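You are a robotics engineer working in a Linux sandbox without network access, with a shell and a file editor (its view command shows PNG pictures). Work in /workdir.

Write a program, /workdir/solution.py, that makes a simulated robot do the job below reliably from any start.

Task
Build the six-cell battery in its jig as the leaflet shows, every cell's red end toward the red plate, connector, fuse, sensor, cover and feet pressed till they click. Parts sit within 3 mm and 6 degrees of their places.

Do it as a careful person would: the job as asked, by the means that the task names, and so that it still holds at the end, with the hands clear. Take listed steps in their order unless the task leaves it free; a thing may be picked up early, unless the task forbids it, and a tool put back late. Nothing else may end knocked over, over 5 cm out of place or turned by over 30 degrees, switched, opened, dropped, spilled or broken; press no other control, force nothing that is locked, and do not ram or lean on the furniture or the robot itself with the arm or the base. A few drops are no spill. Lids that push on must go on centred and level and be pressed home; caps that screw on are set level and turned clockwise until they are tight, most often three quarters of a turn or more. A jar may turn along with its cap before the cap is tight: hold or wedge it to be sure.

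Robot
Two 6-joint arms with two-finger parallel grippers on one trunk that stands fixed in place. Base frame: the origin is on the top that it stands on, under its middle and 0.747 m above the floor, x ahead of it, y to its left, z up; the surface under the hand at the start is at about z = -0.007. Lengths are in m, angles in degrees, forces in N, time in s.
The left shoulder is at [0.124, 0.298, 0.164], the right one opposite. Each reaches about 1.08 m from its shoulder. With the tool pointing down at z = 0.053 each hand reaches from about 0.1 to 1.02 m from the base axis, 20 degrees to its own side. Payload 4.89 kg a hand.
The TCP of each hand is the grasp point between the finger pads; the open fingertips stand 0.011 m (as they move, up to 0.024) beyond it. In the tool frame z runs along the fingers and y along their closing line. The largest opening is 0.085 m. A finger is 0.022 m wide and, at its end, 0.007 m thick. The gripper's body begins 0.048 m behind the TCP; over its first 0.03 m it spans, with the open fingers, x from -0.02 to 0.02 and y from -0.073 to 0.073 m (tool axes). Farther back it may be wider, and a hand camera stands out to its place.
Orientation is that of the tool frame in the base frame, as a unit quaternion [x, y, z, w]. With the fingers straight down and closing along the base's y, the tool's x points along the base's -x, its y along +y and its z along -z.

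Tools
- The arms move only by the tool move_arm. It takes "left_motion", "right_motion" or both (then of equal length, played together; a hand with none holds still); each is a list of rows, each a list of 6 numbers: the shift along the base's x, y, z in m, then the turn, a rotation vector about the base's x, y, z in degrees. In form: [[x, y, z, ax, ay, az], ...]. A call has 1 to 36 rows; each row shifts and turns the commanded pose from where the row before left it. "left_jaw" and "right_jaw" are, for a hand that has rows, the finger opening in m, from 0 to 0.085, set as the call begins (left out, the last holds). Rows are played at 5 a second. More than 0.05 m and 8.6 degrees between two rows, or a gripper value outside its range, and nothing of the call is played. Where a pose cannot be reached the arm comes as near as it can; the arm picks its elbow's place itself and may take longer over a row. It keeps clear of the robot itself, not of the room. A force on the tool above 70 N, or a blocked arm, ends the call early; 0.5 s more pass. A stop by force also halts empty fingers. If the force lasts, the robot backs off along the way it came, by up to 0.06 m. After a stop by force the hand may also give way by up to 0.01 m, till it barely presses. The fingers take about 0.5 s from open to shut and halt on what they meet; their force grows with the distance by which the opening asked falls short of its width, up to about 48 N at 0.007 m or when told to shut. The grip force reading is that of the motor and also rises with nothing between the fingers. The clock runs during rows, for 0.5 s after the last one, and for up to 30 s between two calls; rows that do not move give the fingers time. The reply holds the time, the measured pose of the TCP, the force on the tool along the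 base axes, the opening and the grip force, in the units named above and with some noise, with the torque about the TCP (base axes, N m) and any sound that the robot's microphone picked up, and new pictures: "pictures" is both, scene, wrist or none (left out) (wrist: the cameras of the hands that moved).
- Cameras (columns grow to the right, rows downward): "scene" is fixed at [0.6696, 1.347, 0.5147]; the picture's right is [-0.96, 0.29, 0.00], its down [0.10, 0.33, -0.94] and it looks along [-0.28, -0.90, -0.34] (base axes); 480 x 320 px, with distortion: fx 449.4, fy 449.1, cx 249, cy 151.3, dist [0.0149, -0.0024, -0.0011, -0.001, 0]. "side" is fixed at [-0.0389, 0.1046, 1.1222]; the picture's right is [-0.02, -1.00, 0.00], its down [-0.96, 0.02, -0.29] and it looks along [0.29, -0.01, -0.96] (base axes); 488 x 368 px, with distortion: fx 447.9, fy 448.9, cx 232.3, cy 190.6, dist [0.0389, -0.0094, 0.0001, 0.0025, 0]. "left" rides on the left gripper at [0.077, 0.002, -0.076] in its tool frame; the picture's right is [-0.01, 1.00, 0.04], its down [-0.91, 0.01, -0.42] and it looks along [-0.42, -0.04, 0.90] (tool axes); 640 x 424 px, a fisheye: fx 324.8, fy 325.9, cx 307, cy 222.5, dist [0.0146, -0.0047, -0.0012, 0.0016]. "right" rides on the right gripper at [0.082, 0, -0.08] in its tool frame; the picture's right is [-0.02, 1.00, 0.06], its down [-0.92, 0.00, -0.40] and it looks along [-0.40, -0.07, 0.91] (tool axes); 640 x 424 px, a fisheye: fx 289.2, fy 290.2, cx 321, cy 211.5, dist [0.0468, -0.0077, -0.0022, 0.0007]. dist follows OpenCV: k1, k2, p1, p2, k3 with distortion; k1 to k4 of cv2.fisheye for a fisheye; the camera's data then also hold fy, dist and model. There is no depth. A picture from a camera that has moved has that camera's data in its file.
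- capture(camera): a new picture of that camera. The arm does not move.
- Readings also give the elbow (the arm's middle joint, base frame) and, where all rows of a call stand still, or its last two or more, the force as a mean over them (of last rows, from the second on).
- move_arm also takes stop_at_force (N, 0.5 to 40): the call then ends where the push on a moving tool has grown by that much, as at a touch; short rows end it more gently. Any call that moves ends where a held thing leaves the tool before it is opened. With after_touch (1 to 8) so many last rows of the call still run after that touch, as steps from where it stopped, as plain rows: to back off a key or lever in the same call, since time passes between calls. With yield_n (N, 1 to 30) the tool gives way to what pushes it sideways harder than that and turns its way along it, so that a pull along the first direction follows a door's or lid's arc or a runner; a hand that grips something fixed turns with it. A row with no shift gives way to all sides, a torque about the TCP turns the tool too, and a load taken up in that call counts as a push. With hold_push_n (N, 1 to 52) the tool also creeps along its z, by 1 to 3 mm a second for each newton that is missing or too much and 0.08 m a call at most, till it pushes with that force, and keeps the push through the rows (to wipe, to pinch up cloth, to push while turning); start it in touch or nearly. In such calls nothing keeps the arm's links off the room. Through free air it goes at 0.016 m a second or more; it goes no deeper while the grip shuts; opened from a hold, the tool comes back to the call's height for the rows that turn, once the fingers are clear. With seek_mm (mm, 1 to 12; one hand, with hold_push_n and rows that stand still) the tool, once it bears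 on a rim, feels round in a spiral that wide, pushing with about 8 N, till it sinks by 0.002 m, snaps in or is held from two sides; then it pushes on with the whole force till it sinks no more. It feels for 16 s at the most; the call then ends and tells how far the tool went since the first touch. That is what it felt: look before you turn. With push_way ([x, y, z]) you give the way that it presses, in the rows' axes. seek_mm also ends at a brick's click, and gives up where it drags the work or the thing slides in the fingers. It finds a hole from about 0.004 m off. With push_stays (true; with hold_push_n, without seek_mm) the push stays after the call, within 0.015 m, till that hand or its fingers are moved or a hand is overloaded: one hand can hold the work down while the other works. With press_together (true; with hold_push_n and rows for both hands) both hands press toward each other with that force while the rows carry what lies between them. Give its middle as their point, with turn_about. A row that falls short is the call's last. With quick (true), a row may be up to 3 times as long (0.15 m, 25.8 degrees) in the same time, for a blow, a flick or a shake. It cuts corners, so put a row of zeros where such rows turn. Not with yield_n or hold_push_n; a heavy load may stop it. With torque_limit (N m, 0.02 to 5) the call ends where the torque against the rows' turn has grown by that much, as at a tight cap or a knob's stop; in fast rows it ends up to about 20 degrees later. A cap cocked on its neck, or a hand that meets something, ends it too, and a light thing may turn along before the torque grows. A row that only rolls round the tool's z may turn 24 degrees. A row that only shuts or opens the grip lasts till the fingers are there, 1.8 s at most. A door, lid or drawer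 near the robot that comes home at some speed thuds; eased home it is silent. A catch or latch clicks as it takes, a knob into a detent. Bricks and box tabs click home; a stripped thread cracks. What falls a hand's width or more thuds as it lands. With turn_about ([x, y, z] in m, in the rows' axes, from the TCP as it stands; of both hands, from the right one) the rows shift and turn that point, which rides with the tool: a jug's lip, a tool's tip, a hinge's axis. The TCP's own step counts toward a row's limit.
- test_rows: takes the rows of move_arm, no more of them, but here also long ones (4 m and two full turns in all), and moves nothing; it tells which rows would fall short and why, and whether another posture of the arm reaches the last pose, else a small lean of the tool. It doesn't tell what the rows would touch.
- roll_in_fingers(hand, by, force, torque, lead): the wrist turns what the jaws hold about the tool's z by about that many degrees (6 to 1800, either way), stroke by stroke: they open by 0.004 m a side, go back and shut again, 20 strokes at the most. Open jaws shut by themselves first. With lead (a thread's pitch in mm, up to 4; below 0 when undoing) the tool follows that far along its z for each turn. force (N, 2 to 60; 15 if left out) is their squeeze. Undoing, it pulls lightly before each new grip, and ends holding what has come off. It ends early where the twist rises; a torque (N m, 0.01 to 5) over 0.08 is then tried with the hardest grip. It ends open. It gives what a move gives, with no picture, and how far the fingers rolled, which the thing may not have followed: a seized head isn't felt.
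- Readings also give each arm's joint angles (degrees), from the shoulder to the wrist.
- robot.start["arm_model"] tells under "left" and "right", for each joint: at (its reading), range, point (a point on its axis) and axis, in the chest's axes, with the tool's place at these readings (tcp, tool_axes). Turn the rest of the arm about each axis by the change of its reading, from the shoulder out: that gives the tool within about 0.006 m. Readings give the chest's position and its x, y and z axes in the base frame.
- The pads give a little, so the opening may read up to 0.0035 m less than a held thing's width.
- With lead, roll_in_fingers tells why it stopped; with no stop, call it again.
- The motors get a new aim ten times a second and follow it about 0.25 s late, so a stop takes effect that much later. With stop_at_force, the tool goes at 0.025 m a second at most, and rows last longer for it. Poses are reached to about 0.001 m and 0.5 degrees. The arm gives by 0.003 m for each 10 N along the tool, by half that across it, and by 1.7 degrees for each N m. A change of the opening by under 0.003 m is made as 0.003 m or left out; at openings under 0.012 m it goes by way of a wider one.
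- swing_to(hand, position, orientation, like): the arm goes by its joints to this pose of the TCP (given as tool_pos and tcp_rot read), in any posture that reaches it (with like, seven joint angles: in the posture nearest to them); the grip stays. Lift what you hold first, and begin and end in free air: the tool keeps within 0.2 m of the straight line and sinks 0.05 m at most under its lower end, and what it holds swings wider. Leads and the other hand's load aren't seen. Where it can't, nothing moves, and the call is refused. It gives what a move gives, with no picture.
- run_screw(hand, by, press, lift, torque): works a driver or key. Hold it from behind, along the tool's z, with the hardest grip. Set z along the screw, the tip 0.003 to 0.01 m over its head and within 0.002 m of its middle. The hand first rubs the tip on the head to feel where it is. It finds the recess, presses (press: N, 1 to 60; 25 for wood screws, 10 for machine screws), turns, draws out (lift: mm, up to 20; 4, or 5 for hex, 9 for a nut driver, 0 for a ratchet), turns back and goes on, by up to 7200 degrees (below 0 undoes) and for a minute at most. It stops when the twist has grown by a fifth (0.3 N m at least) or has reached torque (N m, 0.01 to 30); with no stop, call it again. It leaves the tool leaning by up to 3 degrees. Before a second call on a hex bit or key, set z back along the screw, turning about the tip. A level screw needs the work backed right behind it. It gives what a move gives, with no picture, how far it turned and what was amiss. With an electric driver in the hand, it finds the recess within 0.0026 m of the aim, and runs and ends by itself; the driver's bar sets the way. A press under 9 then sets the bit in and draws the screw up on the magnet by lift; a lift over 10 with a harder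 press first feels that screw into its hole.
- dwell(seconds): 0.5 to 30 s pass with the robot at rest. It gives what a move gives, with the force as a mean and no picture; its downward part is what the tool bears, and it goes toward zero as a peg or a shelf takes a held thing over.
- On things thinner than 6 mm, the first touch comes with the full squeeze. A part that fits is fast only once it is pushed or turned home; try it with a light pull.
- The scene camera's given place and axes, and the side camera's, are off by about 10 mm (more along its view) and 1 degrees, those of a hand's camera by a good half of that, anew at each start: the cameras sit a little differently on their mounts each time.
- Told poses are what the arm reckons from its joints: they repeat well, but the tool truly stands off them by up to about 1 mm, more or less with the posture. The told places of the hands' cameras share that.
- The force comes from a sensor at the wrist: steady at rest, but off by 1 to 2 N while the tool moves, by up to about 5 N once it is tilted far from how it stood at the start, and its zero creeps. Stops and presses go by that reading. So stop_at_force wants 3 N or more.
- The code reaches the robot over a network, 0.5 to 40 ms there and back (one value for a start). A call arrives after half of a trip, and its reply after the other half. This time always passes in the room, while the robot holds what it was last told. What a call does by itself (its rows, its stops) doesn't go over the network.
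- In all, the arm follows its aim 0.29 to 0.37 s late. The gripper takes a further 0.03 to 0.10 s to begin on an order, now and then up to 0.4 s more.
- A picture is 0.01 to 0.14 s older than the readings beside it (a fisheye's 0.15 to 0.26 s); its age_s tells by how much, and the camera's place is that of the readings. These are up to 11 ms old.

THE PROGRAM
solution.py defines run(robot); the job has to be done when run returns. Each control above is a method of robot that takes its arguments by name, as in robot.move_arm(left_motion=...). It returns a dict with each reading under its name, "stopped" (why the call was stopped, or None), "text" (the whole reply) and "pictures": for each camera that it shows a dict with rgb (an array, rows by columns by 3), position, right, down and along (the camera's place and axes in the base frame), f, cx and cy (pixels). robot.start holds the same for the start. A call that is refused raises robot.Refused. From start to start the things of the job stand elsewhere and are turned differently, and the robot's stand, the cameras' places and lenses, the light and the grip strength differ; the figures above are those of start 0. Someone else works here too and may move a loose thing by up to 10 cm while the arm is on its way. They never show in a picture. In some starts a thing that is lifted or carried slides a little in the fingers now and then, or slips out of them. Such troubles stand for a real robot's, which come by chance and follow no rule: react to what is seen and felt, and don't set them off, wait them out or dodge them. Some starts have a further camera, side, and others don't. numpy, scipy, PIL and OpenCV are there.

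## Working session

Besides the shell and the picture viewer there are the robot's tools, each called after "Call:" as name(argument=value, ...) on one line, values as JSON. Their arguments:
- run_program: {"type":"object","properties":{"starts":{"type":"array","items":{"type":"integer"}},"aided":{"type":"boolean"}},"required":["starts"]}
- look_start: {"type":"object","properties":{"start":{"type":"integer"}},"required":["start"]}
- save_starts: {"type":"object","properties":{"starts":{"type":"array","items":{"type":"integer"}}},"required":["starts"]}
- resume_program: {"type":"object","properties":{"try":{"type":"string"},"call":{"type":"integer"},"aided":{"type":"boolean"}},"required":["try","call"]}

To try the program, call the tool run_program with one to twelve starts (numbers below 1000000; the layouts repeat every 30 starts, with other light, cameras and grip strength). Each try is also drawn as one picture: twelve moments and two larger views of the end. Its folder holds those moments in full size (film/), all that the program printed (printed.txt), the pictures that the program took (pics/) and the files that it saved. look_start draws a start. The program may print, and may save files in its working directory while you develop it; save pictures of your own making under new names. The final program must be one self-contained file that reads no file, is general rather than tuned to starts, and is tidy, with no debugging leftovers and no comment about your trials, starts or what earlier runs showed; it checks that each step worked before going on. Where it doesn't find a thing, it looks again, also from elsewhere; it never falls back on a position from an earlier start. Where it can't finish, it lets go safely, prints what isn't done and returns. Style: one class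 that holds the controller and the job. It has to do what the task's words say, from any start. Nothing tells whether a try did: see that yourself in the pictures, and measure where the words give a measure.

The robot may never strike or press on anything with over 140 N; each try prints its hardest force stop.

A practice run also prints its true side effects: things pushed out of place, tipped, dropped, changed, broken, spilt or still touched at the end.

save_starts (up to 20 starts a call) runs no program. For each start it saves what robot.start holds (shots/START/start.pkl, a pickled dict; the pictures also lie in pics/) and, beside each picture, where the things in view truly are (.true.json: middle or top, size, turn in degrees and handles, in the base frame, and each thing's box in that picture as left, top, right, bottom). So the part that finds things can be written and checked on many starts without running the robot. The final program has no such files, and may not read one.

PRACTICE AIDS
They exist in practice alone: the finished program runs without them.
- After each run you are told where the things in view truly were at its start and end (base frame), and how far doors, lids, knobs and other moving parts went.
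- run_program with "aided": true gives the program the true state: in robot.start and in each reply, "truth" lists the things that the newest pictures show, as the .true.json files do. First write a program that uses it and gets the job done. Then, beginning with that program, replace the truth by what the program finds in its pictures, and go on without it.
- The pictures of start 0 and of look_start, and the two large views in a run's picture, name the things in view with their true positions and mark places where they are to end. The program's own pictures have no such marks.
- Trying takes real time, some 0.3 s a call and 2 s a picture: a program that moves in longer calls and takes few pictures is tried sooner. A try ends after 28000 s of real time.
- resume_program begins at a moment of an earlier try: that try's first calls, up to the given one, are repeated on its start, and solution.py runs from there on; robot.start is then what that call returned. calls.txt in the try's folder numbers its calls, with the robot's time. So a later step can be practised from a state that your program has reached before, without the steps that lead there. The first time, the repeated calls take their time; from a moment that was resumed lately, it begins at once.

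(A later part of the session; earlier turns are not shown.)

```bash
cd /workdir && cat src/c_parts.py src/d_vis.py
```

```text
# ---------------------------------------------------------------- the kit, at its nominal size

JIG_HALF, TRAY_HALF = np.array([139.62, 54.59]), np.array([139.7, 129.7])
JIG_HEIGHT, TRAY_HEIGHT = 0.010, 0.006
JIG_LABEL = (-75.36, 75.36), (-51.54, -38.2)
BAYS, ROWS, CHANNEL = (-71.3, 0, 71.3), (-16.3, 5.3), 21.6
STEPS = (("shell",), ("minus plate", "link plate", "plus plate"), ("board", "connector", "fuse", "sensor"),
         ("cell",), ("cover",), ("foot",))

# hue, its latitude, and the ranges of saturation and of brightness against white
COLOURS = {"blue": (208, 16, 0.35, 1, 0.15, 3), "red": (0, 18, 0.42, 1, 0.15, 3), "orange": (24, 11, 0.42, 1, 0.2, 3),
           "yellow": (52, 14, 0.48, 1, 0.2, 3), "cream": (50, 25, 0.1, 0.38, 0.3, 3), "green": (135, 25, 0.3, 1, 0.08, 0.9),
           "white": (0, 180, 0, 0.2, 0.35, 3), "grey": (0, 180, 0, 0.16, 0.18, 0.8), "metal": (0, 180, 0, 0.25, 0.1, 3),
           "slate": (0, 180, 0, 0.18, 0.05, 0.6), "black": (0, 180, 0, 0.2, 0, 0.45)}


def jig_model():
    """The jig, from the middle of its top face; x runs to the plus end, y to the back."""
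    solids = [("orange", block(*JIG_HALF, (-9, 0)))]
    for mirror in CORNERS[1::2]:
        solids += [("black", block((113.28, 119.26), (13.58, 35.54), (0, 3.8)) * mirror),
                   ("black", block((97.3, 113.28), (29.56, 35.54), (0, 3.8)) * mirror)]
    return build_model(solids, [outline(*JIG_LABEL, 0.1)], piece=7)


def tray_model(hand):
    """The tray on that hand's side with its empty nests, from the middle of its top face."""
    if hand == "left":
        nests = [block(6.5, 3.5, (0, 3)) + (x, y, 0) for x in (-90, -30, 30, 90) for y in (-67.5, -108)]
    else:
        nests = [block(2.9, 3, (0, 5)) + (41.8 * k + x, y, 0) for k in np.arange(-2.5, 3) for x in (-9, 9) for y in (41, 91)]
        nests += [block(6, 6, (0, 8)) + (x, -20, 0) for x in (40, 95)]
        nests += [block(3.3, 7.3, (0, 3)) + (x, -20, 0) for x in (-100.2, -20)]
        nests += [block(3.3, 7.3, (0, 3)) + (x, -85, 0) for x in (-99.2, -71, -23.1, -7, 38.9, 51.1)]
    return build_model([("white", block(*TRAY_HALF, (-6, 0)))] + [("grey", nest) for nest in nests], piece=7)


def leaflet_model():
    """The leaflet on its stand, from the middle of its front edge on the table."""
    sheet = block(204, (0, 290), (-2, 0)) @ turn(EX, 60.7).T + (0, 0, 2)
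    return build_model([("white", sheet), ("grey", block(204, (2, 186), (0, 3)))], piece=12)


def shell_solids():
    walls = [block(112.4, 28.95, (0, 2)), block(110, (15.13, 17.18), (1, 10.9))]
    for side in (1, -1):
        post = np.vstack([block((109.45, 112.4), (17.9, 26), (0, 16)), block((110.5, 112.4), (19.5, 24.5), (16, 19))])
        walls += [block(112.4, (26.04, 28.95), (0, 10.9)) * [1, side, 1], post * [side, 1, 1],
                  block((109.45, 112.4), 28.95, (0, 10.9)) * [side, 1, 1]]
    walls += [block((bay - 32.9, bay + 32.9), (-6.62, -4.41), (1, 9.6)) for bay in BAYS]
    walls += [block(xs, (16, 27), (1, 9.85))
              for xs in ((-87.6, -84.3), (-3.15, 3.45), (32.6, 39.6), (56.45, 63.65), (76.4, 79.9))]
    return [("slate", wall) for wall in walls]


def part_kinds(scale):
    """What is known of each kind of part, in a frame at its middle with z up as it is fitted.

    rests: attitudes in which it lies; twins: turns that leave it the same; flips: turns that leave
    its outline the same; sign: the lettered patch, with its normal, that tells those apart;
    grips: (heading of the closing line, width, half length and height span of the gripped face);
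    seats: (x, y, height of its bottom, heading) in the shell.
    """
    level, half_turn = np.eye(3), turn(EZ, 180)
    lying, on_end = turn(EX, 90), turn(EY, 90)
    kinds = {}

    def add(name, solids, grips, seats, rests=(level,), twins=(level,), flips=(level,), sign=None, clicks=False, **drawing):
        rise = max(corners[:, 2].max() for _, corners in solids) / 2
        size = scale * MM
        kinds[name] = Record(
            name=name, colour=solids[0][0], model=build_model(solids, scale=scale, origin=rise * EZ, **drawing),
            rests=rests, twins=twins, flips=flips, sign=sign and ((sign[0] - rise * EZ) * size, sign[1]), clicks=clicks,
            grips=[(way, width * size, length * size, (np.array(span) - rise) * size) for way, width, length, span in grips],
            seats=[pose(np.array([x, y, z + rise - 9.5]) * size, turn(EZ, way)) for x, y, z, way in seats])

    add("shell", shell_solids(), [(90, 58, 60, (0, 11))], [(0, 0, 0, 0)], flips=(level, half_turn), piece=6)
    for name, colour, places in (("minus", "black", (-106.9,)), ("link", "white", (-35.65, 35.65)), ("plus", "red", (106.9,))):
        add(name + " plate", [(colour, block(20.05, 2.5, (0, 17), 2)), ("metal", block(17.2, 2.55, (4.5, 14.8)))],
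            [(90, 5, 20, (2, 17)), (0, 40.1, 2.5, (2, 17))], [(x, -5.5, 2, 90) for x in places],
            rests=(level, lying), twins=(level, half_turn), flips=(level, turn(EY, 180)), piece=3)
    add("board", [("white", block(40.1, 3.95, (0, 4), 1.6)), ("green", block(39.1, 0.8, (3.5, 18)))],
        [(90, 1.6, 39, (5, 18)), (0, 78.2, 0.8, (4, 18))], [(-43.7, CHANNEL, 2, 0)],
        rests=(level, turn(EX, 100)), twins=(level, half_turn))
    for name, colour, half, height, x, flips, sign in (
            ("connector", "cream", 14.05, 21, 18, (0, 180), (lattice((-9, 9), (-1.2, 1.2), 21, 0.6), EZ)),
            ("fuse", "orange", 8, 17.5, 48, (0, 90, 180, 270), (lattice((-4, 4), 3.95, (12.5, 15), 0.6), EY)),
            ("sensor", "yellow", 6, 17.5, 70, (0, 180), (lattice((-3.5, 3.5), 3.95, (12.5, 15), 0.6), EY))):
        add(name, [(colour, block(half, 3.95, (0, height), 1.6))],
            [(90, 7.9, half, (1.6, height)), (0, 2 * half, 3.95, (1.6, height))], [(x, CHANNEL, 2, 0)],
            rests=(level, lying, on_end), twins=(level, half_turn), flips=[turn(EY, flip) for flip in flips],
            sign=sign, clicks=True, piece=2.5)
    add("cell", [("blue", drum([(-32, 9.13), (18.3, 9.13)], 0) + 9.13 * EZ), ("red", drum([(18.3, 9.13), (32, 9.13)], 0) + 9.13 * EZ)],
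        [(90, 18.2, 32, (7.5, 10.5)), (0, 65, 6, (3, 17))], [(x, y, 2, 0) for y in ROWS[::-1] for x in BAYS], piece=4.5)
    hole = np.roll(drum([(12.3, 3.2), (12.3, 3.2)], sides=8), 1, axis=0)[:9]
    add("cover", [("black", block(112.35, 28.9, (0, 12.25)))], [(90, 58, 60, (0, 12.25))], [(0, 0, 11, 0)],
        flips=(level, half_turn), clicks=True, piece=6, prints=[("white", outline((-60.18, 60.18), (-24.22, 12.07), 12.3))],
        marks=[outline((3, 33), (17.3, 25.9), 12.3)] + [hole + (x, CHANNEL, 0) for x in (-93, 93)])
    add("foot", [("grey", drum([(7.3, 7), (15.3, 6.9)], sides=16)), ("slate", drum([(0, 2.2), (2, 3), (7.3, 3)], sides=12))],
        [(way, 14, 1.5, (7.3, 15)) for way in range(0, 180, 20)], [(x, CHANNEL, 15.95, 0) for x in (-93, 93)],
        rests=(level, turn(EY, 90), turn(EY, 57)), twins=[turn(EZ, way) for way in range(0, 360, 30)], clicks=True, piece=3)
    return kinds


# ---------------------------------------------------------------- cameras and model fitting

def project(view, points, camera=None):
    """Fisheye pixels of points in the base frame."""
    camera = view.camera if camera is None else camera
    local = (points - camera[:3, 3]) @ camera[:3, :3]
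    radius = np.sqrt(local[..., 0] ** 2 + local[..., 1] ** 2) + 1e-12
    angle = np.minimum(np.arctan2(radius, local[..., 2]), 1.6)
    square, k = angle * angle, view.distortion
    bent = angle * (1 + square * (k[0] + square * (k[1] + square * (k[2] + square * k[3]))))
    return local[..., :2] * (bent / radius)[..., None] * view.focal + view.centre


def sight_lines(view, pixels):
    """Unit rays through pixels, in the camera's axes."""
    plain = (pixels - view.centre) / view.focal
    bent = np.linalg.norm(plain, axis=-1) + 1e-12
    angle, k = bent, view.distortion
    for _ in range(8):
        square = angle * angle
        angle = bent / (1 + square * (k[0] + square * (k[1] + square * (k[2] + square * k[3]))))
    return np.concatenate([plain * (np.sin(angle) / bent)[..., None], np.cos(angle)[..., None]], -1)


def sample(image, pixels, mode=cv2.INTER_LINEAR):
    """The image's values at pixels of any shape; zero outside it."""
    flat = pixels.reshape(-1, 2)
    grid = np.zeros((len(flat) // 1024 + 1, 1024, 2), np.float32)
    grid.reshape(-1, 2)[:len(flat)] = flat
    values = cv2.remap(image, grid, None, mode).reshape((-1,) + image.shape[2:])
    return values[:len(flat)].reshape(pixels.shape[:-1] + image.shape[2:])


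def altered(record, **changes):
    return Record(**{**vars(record), **changes})


def blank_out(view, corners, margin=2):
    """Marks the pixels behind a convex body as hidden."""
    starts, ends = (corners[each] for each in np.triu_indices(len(corners), 1))
    points = corners if len(corners) > 24 else np.linspace(starts, ends, 9).reshape(-1, 3)
    points = points[unit(points - view.camera[:3, 3]) @ view.camera[:3, 2] > 0.15]
    if len(points) > 2:
        hull = cv2.convexHull(project(view, points).round().astype(np.int32))
        cv2.fillConvexPoly(view.clear, hull, 0)
        cv2.polylines(view.clear, [hull], True, 0, 2 * margin + 1)


def frame_view(view, mount):
    """Sets a view's camera pose and marks the pixels that are lit and not taken up by the robot."""
    view.camera = view.told @ mount
    circle = np.linalg.norm(project(view, turn(EY, 63) @ EZ, pose()) - view.centre)
    view.lit = cv2.circle(np.zeros(view.image.shape[:2], np.uint8), tuple(map(int, view.centre)), int(circle), 1, -1)
    view.lit = np.pad(view.lit[4:-4, 4:-4], 4)
    view.clear = view.lit.copy()
    for _, corners in gripper_solids(view.opening):
        blank_out(view, placed(view.tool, corners * MM))
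    points, radii = robot_balls(view.hand, view.tool, view.other)
    ranges = np.linalg.norm(points - view.camera[:3, 3], axis=1)
    ahead = (points - view.camera[:3, 3]) @ view.camera[:3, 2] > 0.1 * ranges
    for pixel, share in zip(project(view, points[ahead]), (radii / ranges)[ahead]):
        cv2.circle(view.clear, tuple(map(int, pixel)), int(1.05 * view.focal[0] * np.arcsin(min(share, 0.7))), 0, -1)
    return view


def visible_edges(model, eye):
    """Which edge pieces face an eye that is given in the model's frame."""
    first, second = dot(eye - model.middles, model.firsts) > 0, dot(eye - model.middles, model.seconds) > 0
    return np.where(model.smooth, first != second, first | second)


def hidden_by(model, eye, points):
    """Which points the model hides from an eye, all in the model's frame."""
    rays = eye - points
    starts = points + 0.15 * MM * unit(rays)
    hidden = np.zeros(len(points), bool)
    for planes in model.planes:
        height, rate = starts @ planes[:, :3].T + planes[:, 3] + 1e-6, rays @ planes[:, :3].T + 1e-15
        enter = np.where(rate < 0, -height / rate, 0).max(1)
        leave = np.where(rate > 0, -height / rate, 1).min(1)
        hidden |= enter < leave
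    return hidden


def edges_in_sight(view, camera, model, frame, blockers=()):
    """Middles and spans, in the model's frame, of the edge pieces that a view shows."""
    eye = placed(np.linalg.inv(frame), camera[:3, 3])
    keep = visible_edges(model, eye)
    middles, spans = model.middles[keep], model.spans[keep]
    keep = np.abs(dot(unit(spans), unit(eye - middles))) < 0.95
    if len(model.planes) > 1:
        keep &= ~hidden_by(model, eye, middles)
    for other, other_frame in blockers:
        back = inverse(other_frame)
        keep &= ~hidden_by(other, placed(back, camera[:3, 3]), placed(back @ frame, middles))
    keep &= sample(view.clear, project(view, placed(frame, middles), camera)) > 0
    return middles[keep], spans[keep]


def measure_edges(view, camera, middles, spans, window):
    """Finds the picture's edge near each piece: its plane of sight, strength and offset in pixels."""
    centre = project(view, middles, camera)
    run = project(view, middles + spans / 2, camera) - project(view, middles - spans / 2, camera)
    across = unit(run[:, ::-1] * [-1, 1])
    offsets = np.arange(-window - 2, window + 2.1, 0.5)
    pixels = (centre[:, None, None] + np.linspace(-0.4, 0.4, 5)[:, None, None] * run[:, None, None]
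              + offsets[:, None] * across[:, None, None])
    profile = sample(view.image, pixels, cv2.INTER_CUBIC).mean(1)
    slope = 2 * np.linalg.norm(ndimage.gaussian_filter1d(profile, 1.0, axis=1, order=1), axis=2)
    before, here, after = slope[:, :-2], slope[:, 1:-1], slope[:, 2:]
    peaks = (here > before) & (here >= after) & (np.abs(offsets[1:-1]) <= window)
    merit = peaks * np.sqrt(np.maximum(here - 1.0, 0)) * np.exp(-0.8 * (offsets[1:-1] / window) ** 2)
    best = np.arange(len(merit)), merit.argmax(1)
    offset = offsets[1:-1][best[1]] + 0.25 * (before - after)[best] / np.minimum((before - 2 * here + after)[best], -1e-6)
    strength = np.where(merit[best] > 0, np.clip((here[best] - 1.5) / 4.0, 0, 1), 0)
    offset = np.where(strength > 0, offset, 0)
    found = centre + offset[:, None] * across
    return unit(np.cross(sight_lines(view, found - unit(run)), sight_lines(view, found + unit(run)))), strength, offset


def fit_edges(scene, spread, windows, start=None):
    """Fits parameters so that models lie on the pictures' edges.

    scene(parameters) lists (view, camera pose, model, model pose, things in front), and
    spread says how far each parameter is expected to lie from zero.  Returns the
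    parameters and, for each entry, the share of its edges that the picture bears out.
    """
    spread = np.asarray(spread, float)
    values = np.zeros(len(spread)) if start is None else np.array(start, float)

    def observe(window):
        found = []
        for view, camera, model, frame, blockers in scene(values):
            middles, spans = edges_in_sight(view, camera, model, frame, blockers)
            found.append((middles,) + measure_edges(view, camera, placed(frame, middles), spans @ frame[:3, :3].T, window))
        return found

    def misses(trial, found):
        return np.concatenate([dot(unit(placed(inverse(camera) @ frame, middles)), planes) * view.focal[0]
                               for (view, camera, _, frame, _), (middles, planes, _, _) in zip(scene(trial), found)])

    for window in windows:
        found = observe(window)
        miss, strength = misses(values, found), np.concatenate([each[2] for each in found])
        slopes = np.array([(misses(values + step, found) - miss) / 0.01 for step in 0.01 * np.eye(len(values))]).T
        step = np.zeros(len(values))
        for softness in (1.0, 0.5, 0.25, 0.2):
            weight = strength / (1 + ((miss + slopes @ step) / (softness * window)) ** 2)
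            normal = slopes.T @ (slopes * weight[:, None]) + np.diag(spread ** -2)
            step = -np.linalg.solve(normal, slopes.T @ (weight * miss) + values / spread ** 2)
        values = values + step
    support = [np.sum(strength * np.exp(-offset ** 2)) / (len(strength) + 1) for _, _, strength, offset in observe(2.5)]
    return values, np.array(support)


# ---------------------------------------------------------------- telling parts from the bench

TABLE, TRAY, JIG, PLINTH = 1, 2, 3, 4
GROUND_SPREAD = {TABLE: (0.05, 0.2, 0.13), TRAY: (0.025, 0.13, 0.05), JIG: (0.07, 0.18, 0.1), PLINTH: (0.05, 0.2, 0.15)}


def greenness(image):
    return (image[..., 1] - image[..., 0]) / (image[..., 1] + image[..., 0] + 5)


def likeness(name, shades):
    """How well hue, saturation and brightness agree with a named colour, from 0 to 1."""
    hue, latitude, dullest, richest, darkest, brightest = COLOURS[name]
    hues, saturations, values = shades[..., 0], shades[..., 1], shades[..., 2]
    misfit = (np.maximum(np.abs(wrapped(hues - hue)) - latitude, 0) / 7) ** 2
    misfit += ((saturations - np.clip(saturations, dullest, richest)) / (0.05 + 0.12 * dullest)) ** 2
    misfit += (np.log(values / np.clip(values, darkest, brightest)) / 0.35) ** 2
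    return np.exp(-misfit / 2)


def usual_colour(image, region):
    """The smooth colour of a region, continued beyond it."""
    small = cv2.resize(np.dstack([image * region[..., None], region.astype(np.float32)]), None,
                       fx=0.25, fy=0.25, interpolation=cv2.INTER_AREA)
    filled = small + 0.01 * cv2.GaussianBlur(small, (0, 0), 5) + 1e-6 * np.r_[np.median(image[region][::7], 0), 1]
    smooth = cv2.medianBlur((filled[..., :3] / filled[..., 3:] + 0.49).astype(np.uint8), 27)
    return cv2.resize(smooth.astype(np.float32), region.shape[::-1])


def weigh_pixels(view, balance, paint, busy):
    """Works out each pixel's colour, how unlike the bare bench it is, and the run of the edges."""
    image = cv2.GaussianBlur(view.image, (0, 0), 0.8)
    view.shades = cv2.cvtColor(image * balance + 4, cv2.COLOR_RGB2HSV)
    green, value, plain = greenness(image * balance), view.shades[..., 2], (view.clear > 0) & ~busy
    view.bench = paint > 0
    table = value[plain & (paint == TABLE)]
    value /= 2.2 * np.median(table) if len(table) > 500 else np.percentile(value, 90)
    view.odd = np.zeros_like(value)
    for ground, typical in ((TABLE, green > 0.04), (TRAY, (value > 0.55) & (view.shades[..., 1] < 0.2)),
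                            (JIG, green < -0.04), (PLINTH, (value < 0.6) & (view.shades[..., 1] < 0.25))):
        here = paint == ground
        region = here & plain & typical
        if region.sum() > 30:
            change = np.log((image[here] + 6) / (usual_colour(image, region)[here] + 6))
            tint, darker, lighter = GROUND_SPREAD[ground]
            light = change.mean(1)
            misfit = (change.std(1) / tint) ** 2 + (light / np.where(light < 0, darker, lighter)) ** 2
            view.odd[here] = np.clip((misfit - 1.5) / 5, 0, 1)
    vivid = np.max([likeness(name, view.shades[busy]) for name in ("blue", "yellow")], 0)
    view.odd[busy] *= np.where(paint[busy] == TRAY, np.clip(-20 * green[busy] - 0.5, vivid, 1), vivid)
    view.sure = np.where(busy, view.odd, 1)
    across, down = (cv2.Sobel(image, -1, *order) / (8 * np.sqrt(image + 20)) for order in ((1, 0), (0, 1)))
    energy = dot(across, across) + dot(down, down)
    view.grain = np.dstack([dot(across, across) - dot(down, down), 2 * dot(across, down)])
    view.grain /= (cv2.dilate(energy, np.ones((3, 3))) + 0.06)[..., None]


def pose_scores(model, frames, views):
    """For a stack of poses: the evidence for the model there, and its share of the most there could be."""
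    evidence, most, weights = 0, 1e-9, 1e-9
    some = np.random.default_rng(0).permutation(len(model.middles))[:200]
    lengths = np.linalg.norm(model.spans, axis=1) / MM * len(model.middles) / len(some)
    for view in views:
        eyes = ((view.camera[:3, 3] - frames[:, :3, 3])[:, None] @ frames[:, :3, :3])[:, 0]
        slants = unit(eyes) @ model.normals.T
        owner, index = np.nonzero(slants > 0.05)
        pixels = project(view, placed(frames, model.points)[owner, index])
        marks = sample(view.marks, pixels)
        area = model.patch * slants[owner, index] * marks[:, 3]
        tone = np.where(model.colours == model.colours[0], 0, 1)[index]
        gain, full = np.bincount(owner, area * marks[np.arange(len(tone)), tone], len(frames)), np.bincount(owner, area, len(frames))
        first, second = (eyes @ normals[some].T > dot(normals, model.middles)[some] for normals in (model.firsts, model.seconds))
        owner, index = np.nonzero(np.where(model.smooth[some], first != second, first | second))
        pixels, ahead = (project(view, placed(frames, points[some])[owner, index])
                         for points in (model.middles, model.middles + 0.1 * model.spans))
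        (u, v), grain = unit(ahead - pixels).T, sample(view.grain, pixels)
        rim = 3 * lengths[some][index] * np.where((first != second)[owner, index], 1, 0.5) * sample(view.marks, pixels)[:, 2]
        gain += np.bincount(owner, rim * (grain[:, 0] * (v * v - u * u) - 2 * grain[:, 1] * u * v - 0.25) / 0.75, len(frames))
        full += np.bincount(owner, rim, len(frames))
        weight = np.median(dot(eyes, eyes)) ** -1.5
        evidence, most, weights = evidence + weight * gain, most + weight * full, weights + weight
    return evidence / weights, evidence / (most + 20 * weights)


def marked(view, model, spot, others):
    """A cut-out of a view round a spot, scored for the model's two colours, with other parts left out."""
    view = altered(view, clear=view.clear.copy())
    for other, frame in others:
        blank_out(view, placed(frame, other.corners if len(other.bodies) < 3 else CORNERS * other.half), 0)
    pixels = project(view, spot + CORNERS * (model.half.max() * np.array([1.2, 1.2, 0]) + 0.025))
    (x0, y0), (x1, y1) = np.clip([pixels.min(0), pixels.max(0)], [[0], [2]], np.array(view.clear.shape[::-1]) - [[2], [0]]).astype(int)
    image, shades, odd, sure, clear, grain = (each[y0:y1, x0:x1] for each in (
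        view.image, view.shades, view.odd, view.sure, view.clear, view.grain))
    tones = [likeness(name, shades) for name in model.colours[[0, -1]]]
    tones = [like * (0.6 + 1.2 * odd) - 0.6 - 0.2 * sure for like in tones]
    return altered(view, image=image, clear=clear, grain=grain, centre=view.centre - (x0, y0),
                   marks=np.dstack(tones + [clear * (0.2 + 0.8 * sure), clear]).astype(np.float32))
```

```bash
cd /workdir && cat src/e_robot.py src/f_bench.py probes/data.py
```

```text
# ---------------------------------------------------------------- the controller and the job

class BatteryBuilder:
    def __init__(self, robot):
        self.robot = robot
        self.chance = np.random.default_rng(0)
        self.mount = {hand: pose() for hand in SIDE}
        self.balance, self.rays, self.lens, self.jig = {}, {}, {}, {}
        self.level, self.scale, self.boxes, self.parts = 0.0, 1.0, [], []

    # ------------------------------------------------------------ the bench

    def learn_camera(self, views):
        """Notes one camera's place on its hand, its rays, and its colour cast as the fingers show it."""
        hand, (rows, columns) = views[0].hand, views[0].clear.shape
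        lenses = np.array([inverse(view.tool) @ view.told for view in views])
        self.lens[hand] = pose(lenses[:, :3, 3].mean(0), Rotation.from_matrix(lenses[:, :3, :3]).mean().as_matrix())
        self.rays[hand] = sight_lines(views[0], np.dstack(np.meshgrid(range(columns), range(rows)))).astype(np.float32)
        knuckle = lattice(10, (48, 62), (-45, -32), 1.5) * MM
        greys = [np.median(sample(cv2.blur(view.image, (3, 3)), project(view, placed(view.tool, knuckle * [1, side, 1]))), 0)
                 for view in views for side in (1, -1)]
        self.balance[hand] = np.float32(np.median([(grey[1] + 1) / (grey + 1) for grey in greys], 0) * [1, 1, 0.96])

    def top_view(self, views, feature, height):
        """The mean of a per-pixel feature over the bench, with one cell to two millimetres."""
        spots = MAP_CORNER + 2 * MM * np.dstack(np.meshgrid(range(MAP_SHAPE[1] // 2), range(MAP_SHAPE[0] // 2)))
        spots = np.dstack([spots, np.full(spots.shape[:2], height)])
        total, weights = np.zeros((2,) + spots.shape[:2], np.float32)
        for view in views:
            x, y = np.maximum((view.camera[:2, 3] - MAP_CORNER - 0.4) / (2 * MM), 0).astype(int)
            near = np.s_[y:y + 400, x:x + 400]
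            pixels = project(view, spots[near])
            weight = unit(spots[near] - view.camera[:3, 3])[..., 2] ** 8 * sample(view.clear, pixels)
            total[near] += weight * sample(np.float32(feature(view)), pixels)
            weights[near] += weight
        return total / (weights + 1e-3), spots

    @staticmethod
    def find_slab(chart, spots, allowed, half, headings):
        """The pose of the rectangle that stands out most from its surroundings in a top view."""
        reach = np.arange(-int(half[0] * 0.7), int(half[0] * 0.7) + 1)
        offsets = 2.0 * np.dstack(np.meshgrid(reach, reach))
        found = []
        for way in headings:
            spans = np.abs(offsets @ turn(EZ, way)[:2, :2])
            template = np.float32(2.0 * (spans < half).all(-1) - (spans < half + 18).all(-1))
            match = np.where(allowed, cv2.filter2D(chart, -1, template), -np.inf)
            found.append((match.max(), pose(spots.reshape(-1, 3)[match.argmax()], turn(EZ, way))))
        return max(found, key=lambda each: each[0])[1]

    def green_only(self, view):
        """The view with nothing in it but the outline of the green table top."""
        green = np.clip(greenness(cv2.blur(view.image, (3, 3)) * self.balance[view.hand]), 0.01, 0.09)
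        return altered(view, image=cv2.merge([2000 * green] * 3))

    def spot_jig(self, views):
        def ruddy(view):
            red, green, blue = cv2.split(view.image * self.balance[view.hand])
            return 2.0 * ((red > 1.13 * green) & (red > 1.2 * blue)) - 1

        chart, spots = self.top_view(views, ruddy, 0.005)
        allowed = (np.abs(spots[..., 0] - 0.33) < 0.2) & (np.abs(spots[..., 1]) < 0.45)
        return self.find_slab(chart, spots, allowed, JIG_HALF, range(-126, -53, 3))

    def calibrate(self, views, guess):
        """Finds both camera mounts, the kit's scale, and where each arm reckons the jig to be."""
        jig, pads = jig_model(), pad_model()
        slab = build_model([("orange", block(*JIG_HALF, (-9, 0)))], piece=7)
        slab.smooth[:] = True
        hands = {hand: [view for view in views if view.hand == hand] for hand in SIDE}
        fingers = [altered(own[0], image=np.mean([view.image for view in own], 0), clear=own[0].lit, told=self.lens[hand])
                   for hand, own in hands.items()]
        near = [view for view in views if np.linalg.norm((view.told - guess)[:2, 3]) < 0.3
                and len(edges_in_sight(view, view.camera, jig, guess)[0]) > 80]

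        def unpack(values):
            steps = dict(zip(SIDE, values[:24].reshape(2, 12)))
            return ({hand: nudged(pose(), step[:6]) for hand, step in steps.items()},
                    {hand: nudged(guess, step[6:]) for hand, step in steps.items()}, 1 + values[24] / 100)

        def scene(shown, model, close_ups):
            def entries(values):
                mounts, frames, scale = unpack(values)
                return ([(view, view.told @ mounts[view.hand], model, scaled(frames[view.hand], scale), ()) for view in shown]
                        + [(view, view.told @ mounts[view.hand], pads, pose(), ()) for view in close_ups])
            return entries

        spread = [7, 7, 7, 1, 1, 1, 10, 10, 10, 0.2, 0.2, 3] * 2 + [8]
        values, _ = fit_edges(scene([self.green_only(view) for view in near], slab, []), spread, (28, 20, 12, 6))
        values, _ = fit_edges(scene(near, jig, []), spread, (4, 3), values)
        values, support = fit_edges(scene(near, jig, fingers * 10), spread, (5, 4, 3, 2, 2), values)
        self.mount, self.jig, self.scale = unpack(values)
        self.level = np.mean([frame[2, 3] for frame in self.jig.values()]) - JIG_HEIGHT
        for view in views:
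            frame_view(view, self.mount[view.hand])
        return min(np.median(support[:len(near)]), *support[-2:]) > 0.4

    def map_bench(self, views):
        """Finds the table, the trays and the leaflet round the jig, and maps their heights and colours."""
        bench = pose(np.mean([frame[:3, 3] for frame in self.jig.values()], 0) - JIG_HEIGHT * EZ,
                     turn(EZ, heading(self.jig["left"][:3, 0] + self.jig["right"][:3, 0])))
        outlines = [self.green_only(view) for view in views]
        chart, spots = self.top_view(outlines, lambda view: 1 - 2.0 * (view.image[..., 0] > 100), self.level)
        local = placed(inverse(bench), spots)

        def fitted(model, guess, shown, spread, windows):
            def frame(values):
                return scaled(nudged(guess, np.r_[values[:2], 0, 0, 0, values[2]]), 1 + values[3] / 100)
            shown = [view for view in shown if np.linalg.norm((view.camera - guess)[:2, 3]) < 0.38]
            return frame(fit_edges(lambda values: [(view, view.camera, model, frame(values), ()) for view in shown], spread, windows)[0])

        behind = (np.abs(local[..., 0]) < 0.25) & (np.abs(local[..., 1] - 0.29) < 0.08)
        stand = self.find_slab(chart, spots, behind, np.array([204, 85]), heading(bench[:3, 0]) + np.arange(-12, 13, 3))
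        leaflet = leaflet_model()
        stand = fitted(leaflet, stand @ pose(-0.085 * EY), outlines, (10, 10, 2, 4), (16, 10, 5, 3))
        fixtures = [(JIG, jig_model(), scaled(shifted(bench, JIG_HEIGHT * EZ), self.scale)), (0, leaflet, scaled(stand, 1.02))]
        for hand, size in (("left", 1.0), ("right", self.scale)):
            tray, guess = tray_model(hand), scaled(bench @ pose((-0.315 * SIDE[hand], 0.035, TRAY_HEIGHT)), size)
            fixtures.append((TRAY, tray, fitted(tray, guess, views, (3, 3, 0.1, 0.1), (6, 4, 2))))
        table = build_model([("green", block(648, (-480, 432), (-30, 0)))], piece=100)
        plinth = build_model([("black", block(103, 94, (-12, 0)))], piece=100)
        self.ground = np.full(MAP_SHAPE, self.level, np.float32)
        self.paint, self.fussy = np.zeros((2,) + MAP_SHAPE, np.uint8)
        self.surface = self.ground - MM
        for paint, model, frame in [(TABLE, table, bench)] + fixtures + [(PLINTH, plinth, pose(BASE[hand] * [1, 1, 0])) for hand in SIDE]:
            before = self.surface.copy()
            stamp(self.surface, model, frame if paint != PLINTH else shifted(frame, max(0, self.level + MM / 4) * EZ))
            self.paint[self.surface > before] = paint
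            if paint != PLINTH:
                stamp(self.ground, model, frame)
        details = [placed(fixtures[0][2], outline(*JIG_LABEL, 0) * MM), placed(bench, outline((595, 630), (370, 405), 0) * MM)]
        details += [placed(frame, (outline((-5, 5), (-5, 5), 0) + corner * (model.half / MM - 7.3)) * MM)
                    for paint, model, frame in fixtures if paint for corner in CORNERS[1::2]]
        for rim in details:
            cv2.fillConvexPoly(self.fussy, ((rim[:, :2] - MAP_CORNER) / MM).round().astype(np.int32), 1)
        upright = pose(stand[:3, 3], unit(stand[:3, :3]))
        self.boxes = [(upright @ pose(axes=turn(EX, 60.7)) @ pose((0, 0.15, -0.04)), np.array([0.22, 0.16, 0.045])),
                      (bench @ pose((0, 0.94, 0)), np.array([2, 0.5, 2]))]
        self.bench, self.kinds = bench, part_kinds(self.scale)

    def read(self, view):
        """Prepares a view for finding parts, by tracing its rays down to the bare bench."""
        rays, eye = self.rays[view.hand] @ np.float32(view.camera[:3, :3].T), view.camera[:3, 3]
        slope = rays[..., :2] / np.minimum(rays[..., 2:], -0.2)

        def met(chart, height):
            return cv2.remap(chart, np.float32((eye[:2] - MAP_CORNER) / MM) + slope * np.float32((height - eye[2]) / MM), None, cv2.INTER_NEAREST)

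        heights = np.full(view.clear.shape, self.level, np.float32)
        for height in self.level + MM * np.r_[1.5:15:2, 20:280:12]:
            if height < eye[2]:
                heights[met(self.surface, height) > height] = height
        paint = met(self.paint, heights[..., None])
        steps = cv2.morphologyEx(heights + paint, cv2.MORPH_GRADIENT, np.ones((2, 2))) > MM
        weigh_pixels(view, self.balance[view.hand], paint, widened(met(self.fussy, heights[..., None]) | steps, 2) > 0)
        return view

STILL = [[0.0] * 6]
PARK_JOINTS = [(pan, -22, 112, 90, 90, 0) for pan in (-30, -80, 20, -130, 60)]
SURVEY = ((-84, 0.3), (-62, 0.36), (-36, 0.36), (-10, 0.36), (16, 0.36), (42, 0.36), (68, 0.36))

def rows_through(start, targets, stride=0.045, sweep=8.0):
    rows = []
    for target in targets:
        count = max(np.linalg.norm((target - start)[:3, 3]) / stride, np.linalg.norm(turn_between(start, target)) / sweep, 1)
        for left in range(int(np.ceil(count)), 0, -1):
            step = (np.r_[(target - start)[:3, 3] / MM, turn_between(start, target)] / left).round(1)
            rows.append(np.r_[step[:3] * MM, step[3:]].tolist())
            start = nudged(start, step)
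    return rows, start

def arc(hand, start, goal):
    ends = arm_state(hand, [start, goal])[0]
    path = tool_poses(hand, np.linspace(*ends, 40))
    twists = Rotation.from_matrix(path[1:, :3, :3] @ path[:-1, :3, :3].transpose(0, 2, 1)).magnitude()
    effort = np.r_[0, np.maximum(np.linalg.norm(np.diff(path[:, :3, 3], axis=0), axis=1) / 0.043, np.degrees(twists) / 7.8).cumsum()]
    shares = np.interp(np.linspace(0, effort[-1], int(effort[-1]) + 2), effort, np.linspace(0, 1, 40))[1:-1]
    path = tool_poses(hand, ends[0] + shares[:, None] * (ends[1] - ends[0]))
    path[:, 2, 3] = start[2, 3] + shares * (goal[2, 3] - start[2, 3])
    return np.concatenate([path, [goal]])

class B:
    def __init__(self, robot):
        self.robot, self.reply = robot, robot.start
        self.aim = {h: self.tool(h) for h in SIDE}
        self.level, self.boxes = 0.0, []
        self.chance = np.random.default_rng(0)
        self.parks = {h: tool_poses(h, np.array(PARK_JOINTS)) for h in SIDE}
        self.log, self.truth = [], {}
    def tool(self, hand):
        return pose(self.reply[hand + "_tool_pos"], Rotation.from_quat(self.reply[hand + "_tcp_rot"]).as_matrix())
    def move(self, hand, targets, jaw=None, rest=0, **options):
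        rows, end = rows_through(self.aim[hand], targets); rows += STILL * rest
        if jaw is not None: options[hand + "_jaw"] = jaw
        pictures = options.pop('pictures', 'none')
        chunks = np.array_split(np.array(rows), (len(rows) + 35) // 36)
        for k, chunk in enumerate(chunks):
            motion = {hand + "_motion": chunk.tolist()}
            t = self.robot.test_rows(**motion)
            if hand + " hand would fall short" in t:
                self.aim[hand] = self.tool(hand); raise RuntimeError(str(t[hand + " hand would fall short"])[:150])
            self.reply = self.robot.move_arm(**motion, **options, pictures=pictures if k == len(chunks) - 1 else 'none')
            if self.reply["stopped"] or "out of reach" in self.reply["text"]:
                self.aim[hand] = self.tool(hand); raise RuntimeError('stopped ' + self.reply['text'][-200:])
        self.aim[hand] = end
    def room(self, hand, tools, other):
        links = arm_state(hand, tools)[1][:, 3:]
        points = np.linspace(links[:, :, 0], links[:, :, 1], 4)
        gaps = [points[..., 2] - self.level - 0.04] + [box_gap(points, *box) for box in self.boxes]
        return np.minimum(robot_clearance(hand, tools, other) - 0.005, (np.min(gaps, 0) - LINK_BULK[3:]).min((0, 2)))
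    def route(self, hand, goal, other, tries):
        start = self.aim[hand]
        floor = min(0, self.room(hand, start, other)[0] - MM)
        top = max(start[2, 3], goal[2, 3])
        for attempt in range(tries):
            if attempt < 4:
                stops = [shifted(end, (top - end[2, 3] + 0.05 * (attempt - 1)) * EZ) for end in (start, goal) if attempt]
            else:
                ends = arm_state(hand, [start, goal])[0]
                easy = np.array([0, -5, 105, 100, 90, 0]) + ends * [1, 0, 0, 0, 0, 1] + self.chance.normal(0, min(attempt, 20), (2, 6))
                stops = list(tool_poses(hand, ends + self.chance.uniform(0, 1, (2, 6)) * (easy - ends)))
            stops = [start] + stops + [goal]
            if (self.room(hand, stops, other) < floor).any(): continue
            path = np.concatenate([arc(hand, a, b) for a, b in zip(stops, stops[1:]) if b is goal or not np.allclose(a, b)])
            if (self.room(hand, path, other) >= floor).all(): return path
    def go(self, hand, goal, **options):
        other = OTHER[hand]
        for tries in (6, 80):
            for park in [self.aim[other]] + list(self.parks[other]):
                if self.room(hand, goal, park)[0] < 0: continue
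                path = self.route(hand, goal, park, tries)
                if path is None: continue
                if park is not self.aim[other]:
                    away = self.route(other, park, self.aim[hand], 80)
                    if away is None: continue
                    self.move(other, away)
                return self.move(hand, path, **options)
        raise RuntimeError("no way")
    def shoot(self, hand, goal, tag, jaw=WIDEST):
        try: self.go(hand, goal, rest=2, pictures='wrist', jaw=jaw)
        except RuntimeError as e:
            print(tag, hand, e); return None
        p = self.reply['pictures'][hand]
        told = pose(p['position'], Rotation.from_matrix(np.stack([p['right'], p['down'], p['along']], 1)).as_matrix())
        v = Record(hand=hand, tag=tag, told=told, camera=told, focal=np.array([p['f'], p['fy']]), centre=np.array([p['cx'], p['cy']]), distortion=p['dist'],
                   tool=self.tool(hand), aim=self.aim[hand], joints=self.reply[hand + '_joint angles'], other=self.tool(OTHER[hand]), opening=self.reply[hand + '_opening'],
                   png=cv2.imencode('.png', p['rgb'])[1], truth=self.reply.get('truth'))
        self.log.append(v)
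        for t in v.truth or []: self.truth[(t['name'],) + tuple(np.round(np.array(t['centre'][:2]) / .02))] = t
        return v
    def cam_in_tool(self, hand):
        v = [v for v in self.log if v.hand == hand][0]
        return inverse(v.tool) @ v.told
    def view_poses(self, hand, point, distance, tilts, rolls=(0,)):
        c = self.cam_in_tool(hand)
        spot = placed(c, distance * unit(np.array([0, -0.15, 1])))
        axes = np.array([turn(EZ, yaw) @ turn(EY, tilt) @ turn(EX, roll) @ DOWN for yaw in range(0, 360, 15) for tilt in tilts for roll in rolls])
        T = pose(point - axes @ spot, axes)
        return T[np.max([self.room(hand, T, p) for p in self.parks[OTHER[hand]]], 0) > 0.01]
    def cost(self, hand, T):
        return np.abs(arm_state(hand, T)[0] - arm_state(hand, self.aim[hand])[0]).max(1) / 40 + np.linalg.norm(T[:, :3, 3] - self.aim[hand][:3, 3], axis=1) / .3
    def find_jig(self):
        X, Y = np.meshgrid(np.arange(0.1, 0.6, .002), np.arange(-.5, .5, .002), indexing='ij'); P = np.stack([X, Y, 0 * X + .004], -1); acc = 0; W = 1e-20
        for v in self.log:
            im = cv2.imdecode(v.png, 1).astype(np.float32); uv = project(v, P); c = sample(im, uv)
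            w = (-unit(P - v.camera[:3, 3])[..., 2]) ** 10 * (uv[..., 1] < 290) * (c.sum(-1) > 30)
            acc = acc + w * ((c[..., 0] > 1.15 * c[..., 1]) & (c[..., 0] > 1.25 * c[..., 2])); W = W + w
        m = (acc / W).astype(np.float32) * 2 - 1; best = (-1e9,)
        g = np.stack(np.meshgrid(np.arange(-90, 91), np.arange(-90, 91), indexing='ij'), -1) * 2.
        for yaw in range(-120, -59, 2):
            q = np.abs(g @ turn(EZ, yaw)[:2, :2]); k = 2. * (q < JIG_HALF).all(-1) - (q < JIG_HALF + 18).all(-1)
            r = cv2.filter2D(m, -1, k.astype(np.float32)); i = np.unravel_index(r.argmax(), r.shape)
            if r[i] > best[0]: best = (r[i], pose(P[i], turn(EZ, yaw)))
        return best[1]
    def run(self):
        import pickle
        first = 'right' if -self.aim['right'][1, 3] < self.aim['left'][1, 3] else 'left'
        for hand in (first, OTHER[first]):
            s = SIDE[hand]
            for pan, r in (SURVEY if hand == first else SURVEY[::-1]):
                self.shoot(hand, pose(BASE[hand] * [1, 1, 0] + turn(EZ, s * pan) @ EX * r + 0.26 * EZ, turn(EZ, s * (pan + 90)) @ turn(EY, 15) @ DOWN), 'survey')
        jig = self.find_jig(); print('jig', jig[:3, 3], heading(jig[:3, 0]))
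        self.boxes = [(jig @ pose((0, .39, 0)), np.array([.28, .2, .31])), (jig @ pose((0, .94, 0)), np.array([2, .5, 2]))]
        things = list(self.truth.values())
        for hand in (OTHER[first], first):
            for k, (yaw, tilt, roll, dist, dx) in enumerate(((0, 0, 0, .2, 0), (0, 22, 0, .17, 0), (-90, 10, 0, .19, 0), (90, 10, 0, .19, 0), (150, -5, 0, .2, 0), (0, -22, 0, .3, 0))):
                T = self.view_poses(hand, placed(jig, (0, 0, 0)) if k < 5 else placed(jig, (0, .22, .08)), dist, (tilt,), (roll,))
                if len(T): self.shoot(hand, T[np.abs(wrapped(heading(-T[:, :3, 0]) - SIDE[hand] * yaw)).argmin()], 'jig' if k < 5 else 'leaflet', jaw=(.085, .085, .085, .085, .085, .03)[k])
            mine = [t for t in things if t['centre'][1] * SIDE[hand] >= 0] + [dict(name='tray', centre=placed(jig, (-.311 * SIDE[hand], y, 0))) for y in (-.03, .1)]
            while mine:
                t = min(mine, key=lambda t: np.linalg.norm(self.aim[hand][:3, 3] - t['centre'])); mine = [m for m in mine if m is not t]
                big = t['name'] in ('tray', 'battery shell', 'battery cover'); seen = None
                for tilts in ((0, -10, 10), (0, 10, 20)):
                    for dist in (.18 if big else .17, .21, .26):
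                        T = self.view_poses(hand, np.array(t['centre']), dist, tilts, (0, -15, 15))
                        if len(T): break
                    else: print('no view', t['name']); break
                    rays = unit((T @ self.cam_in_tool(hand))[:, :3, 3] - t['centre'])
                    c = self.cost(hand, T) + 3 * (1 + T[:, 2, 2]) + (0 if seen is None else 30 * np.maximum(rays @ seen - .85, 0))
                    self.shoot(hand, T[c.argmin()], (t['name'], tuple(t['centre']))); seen = rays[c.argmin()]
        pickle.dump((jig, self.log), open('views.pkl', 'wb')); print(len(self.log), 'views', len(things), 'things', self.reply['time'])

def run(robot):
    B(robot).run()
```

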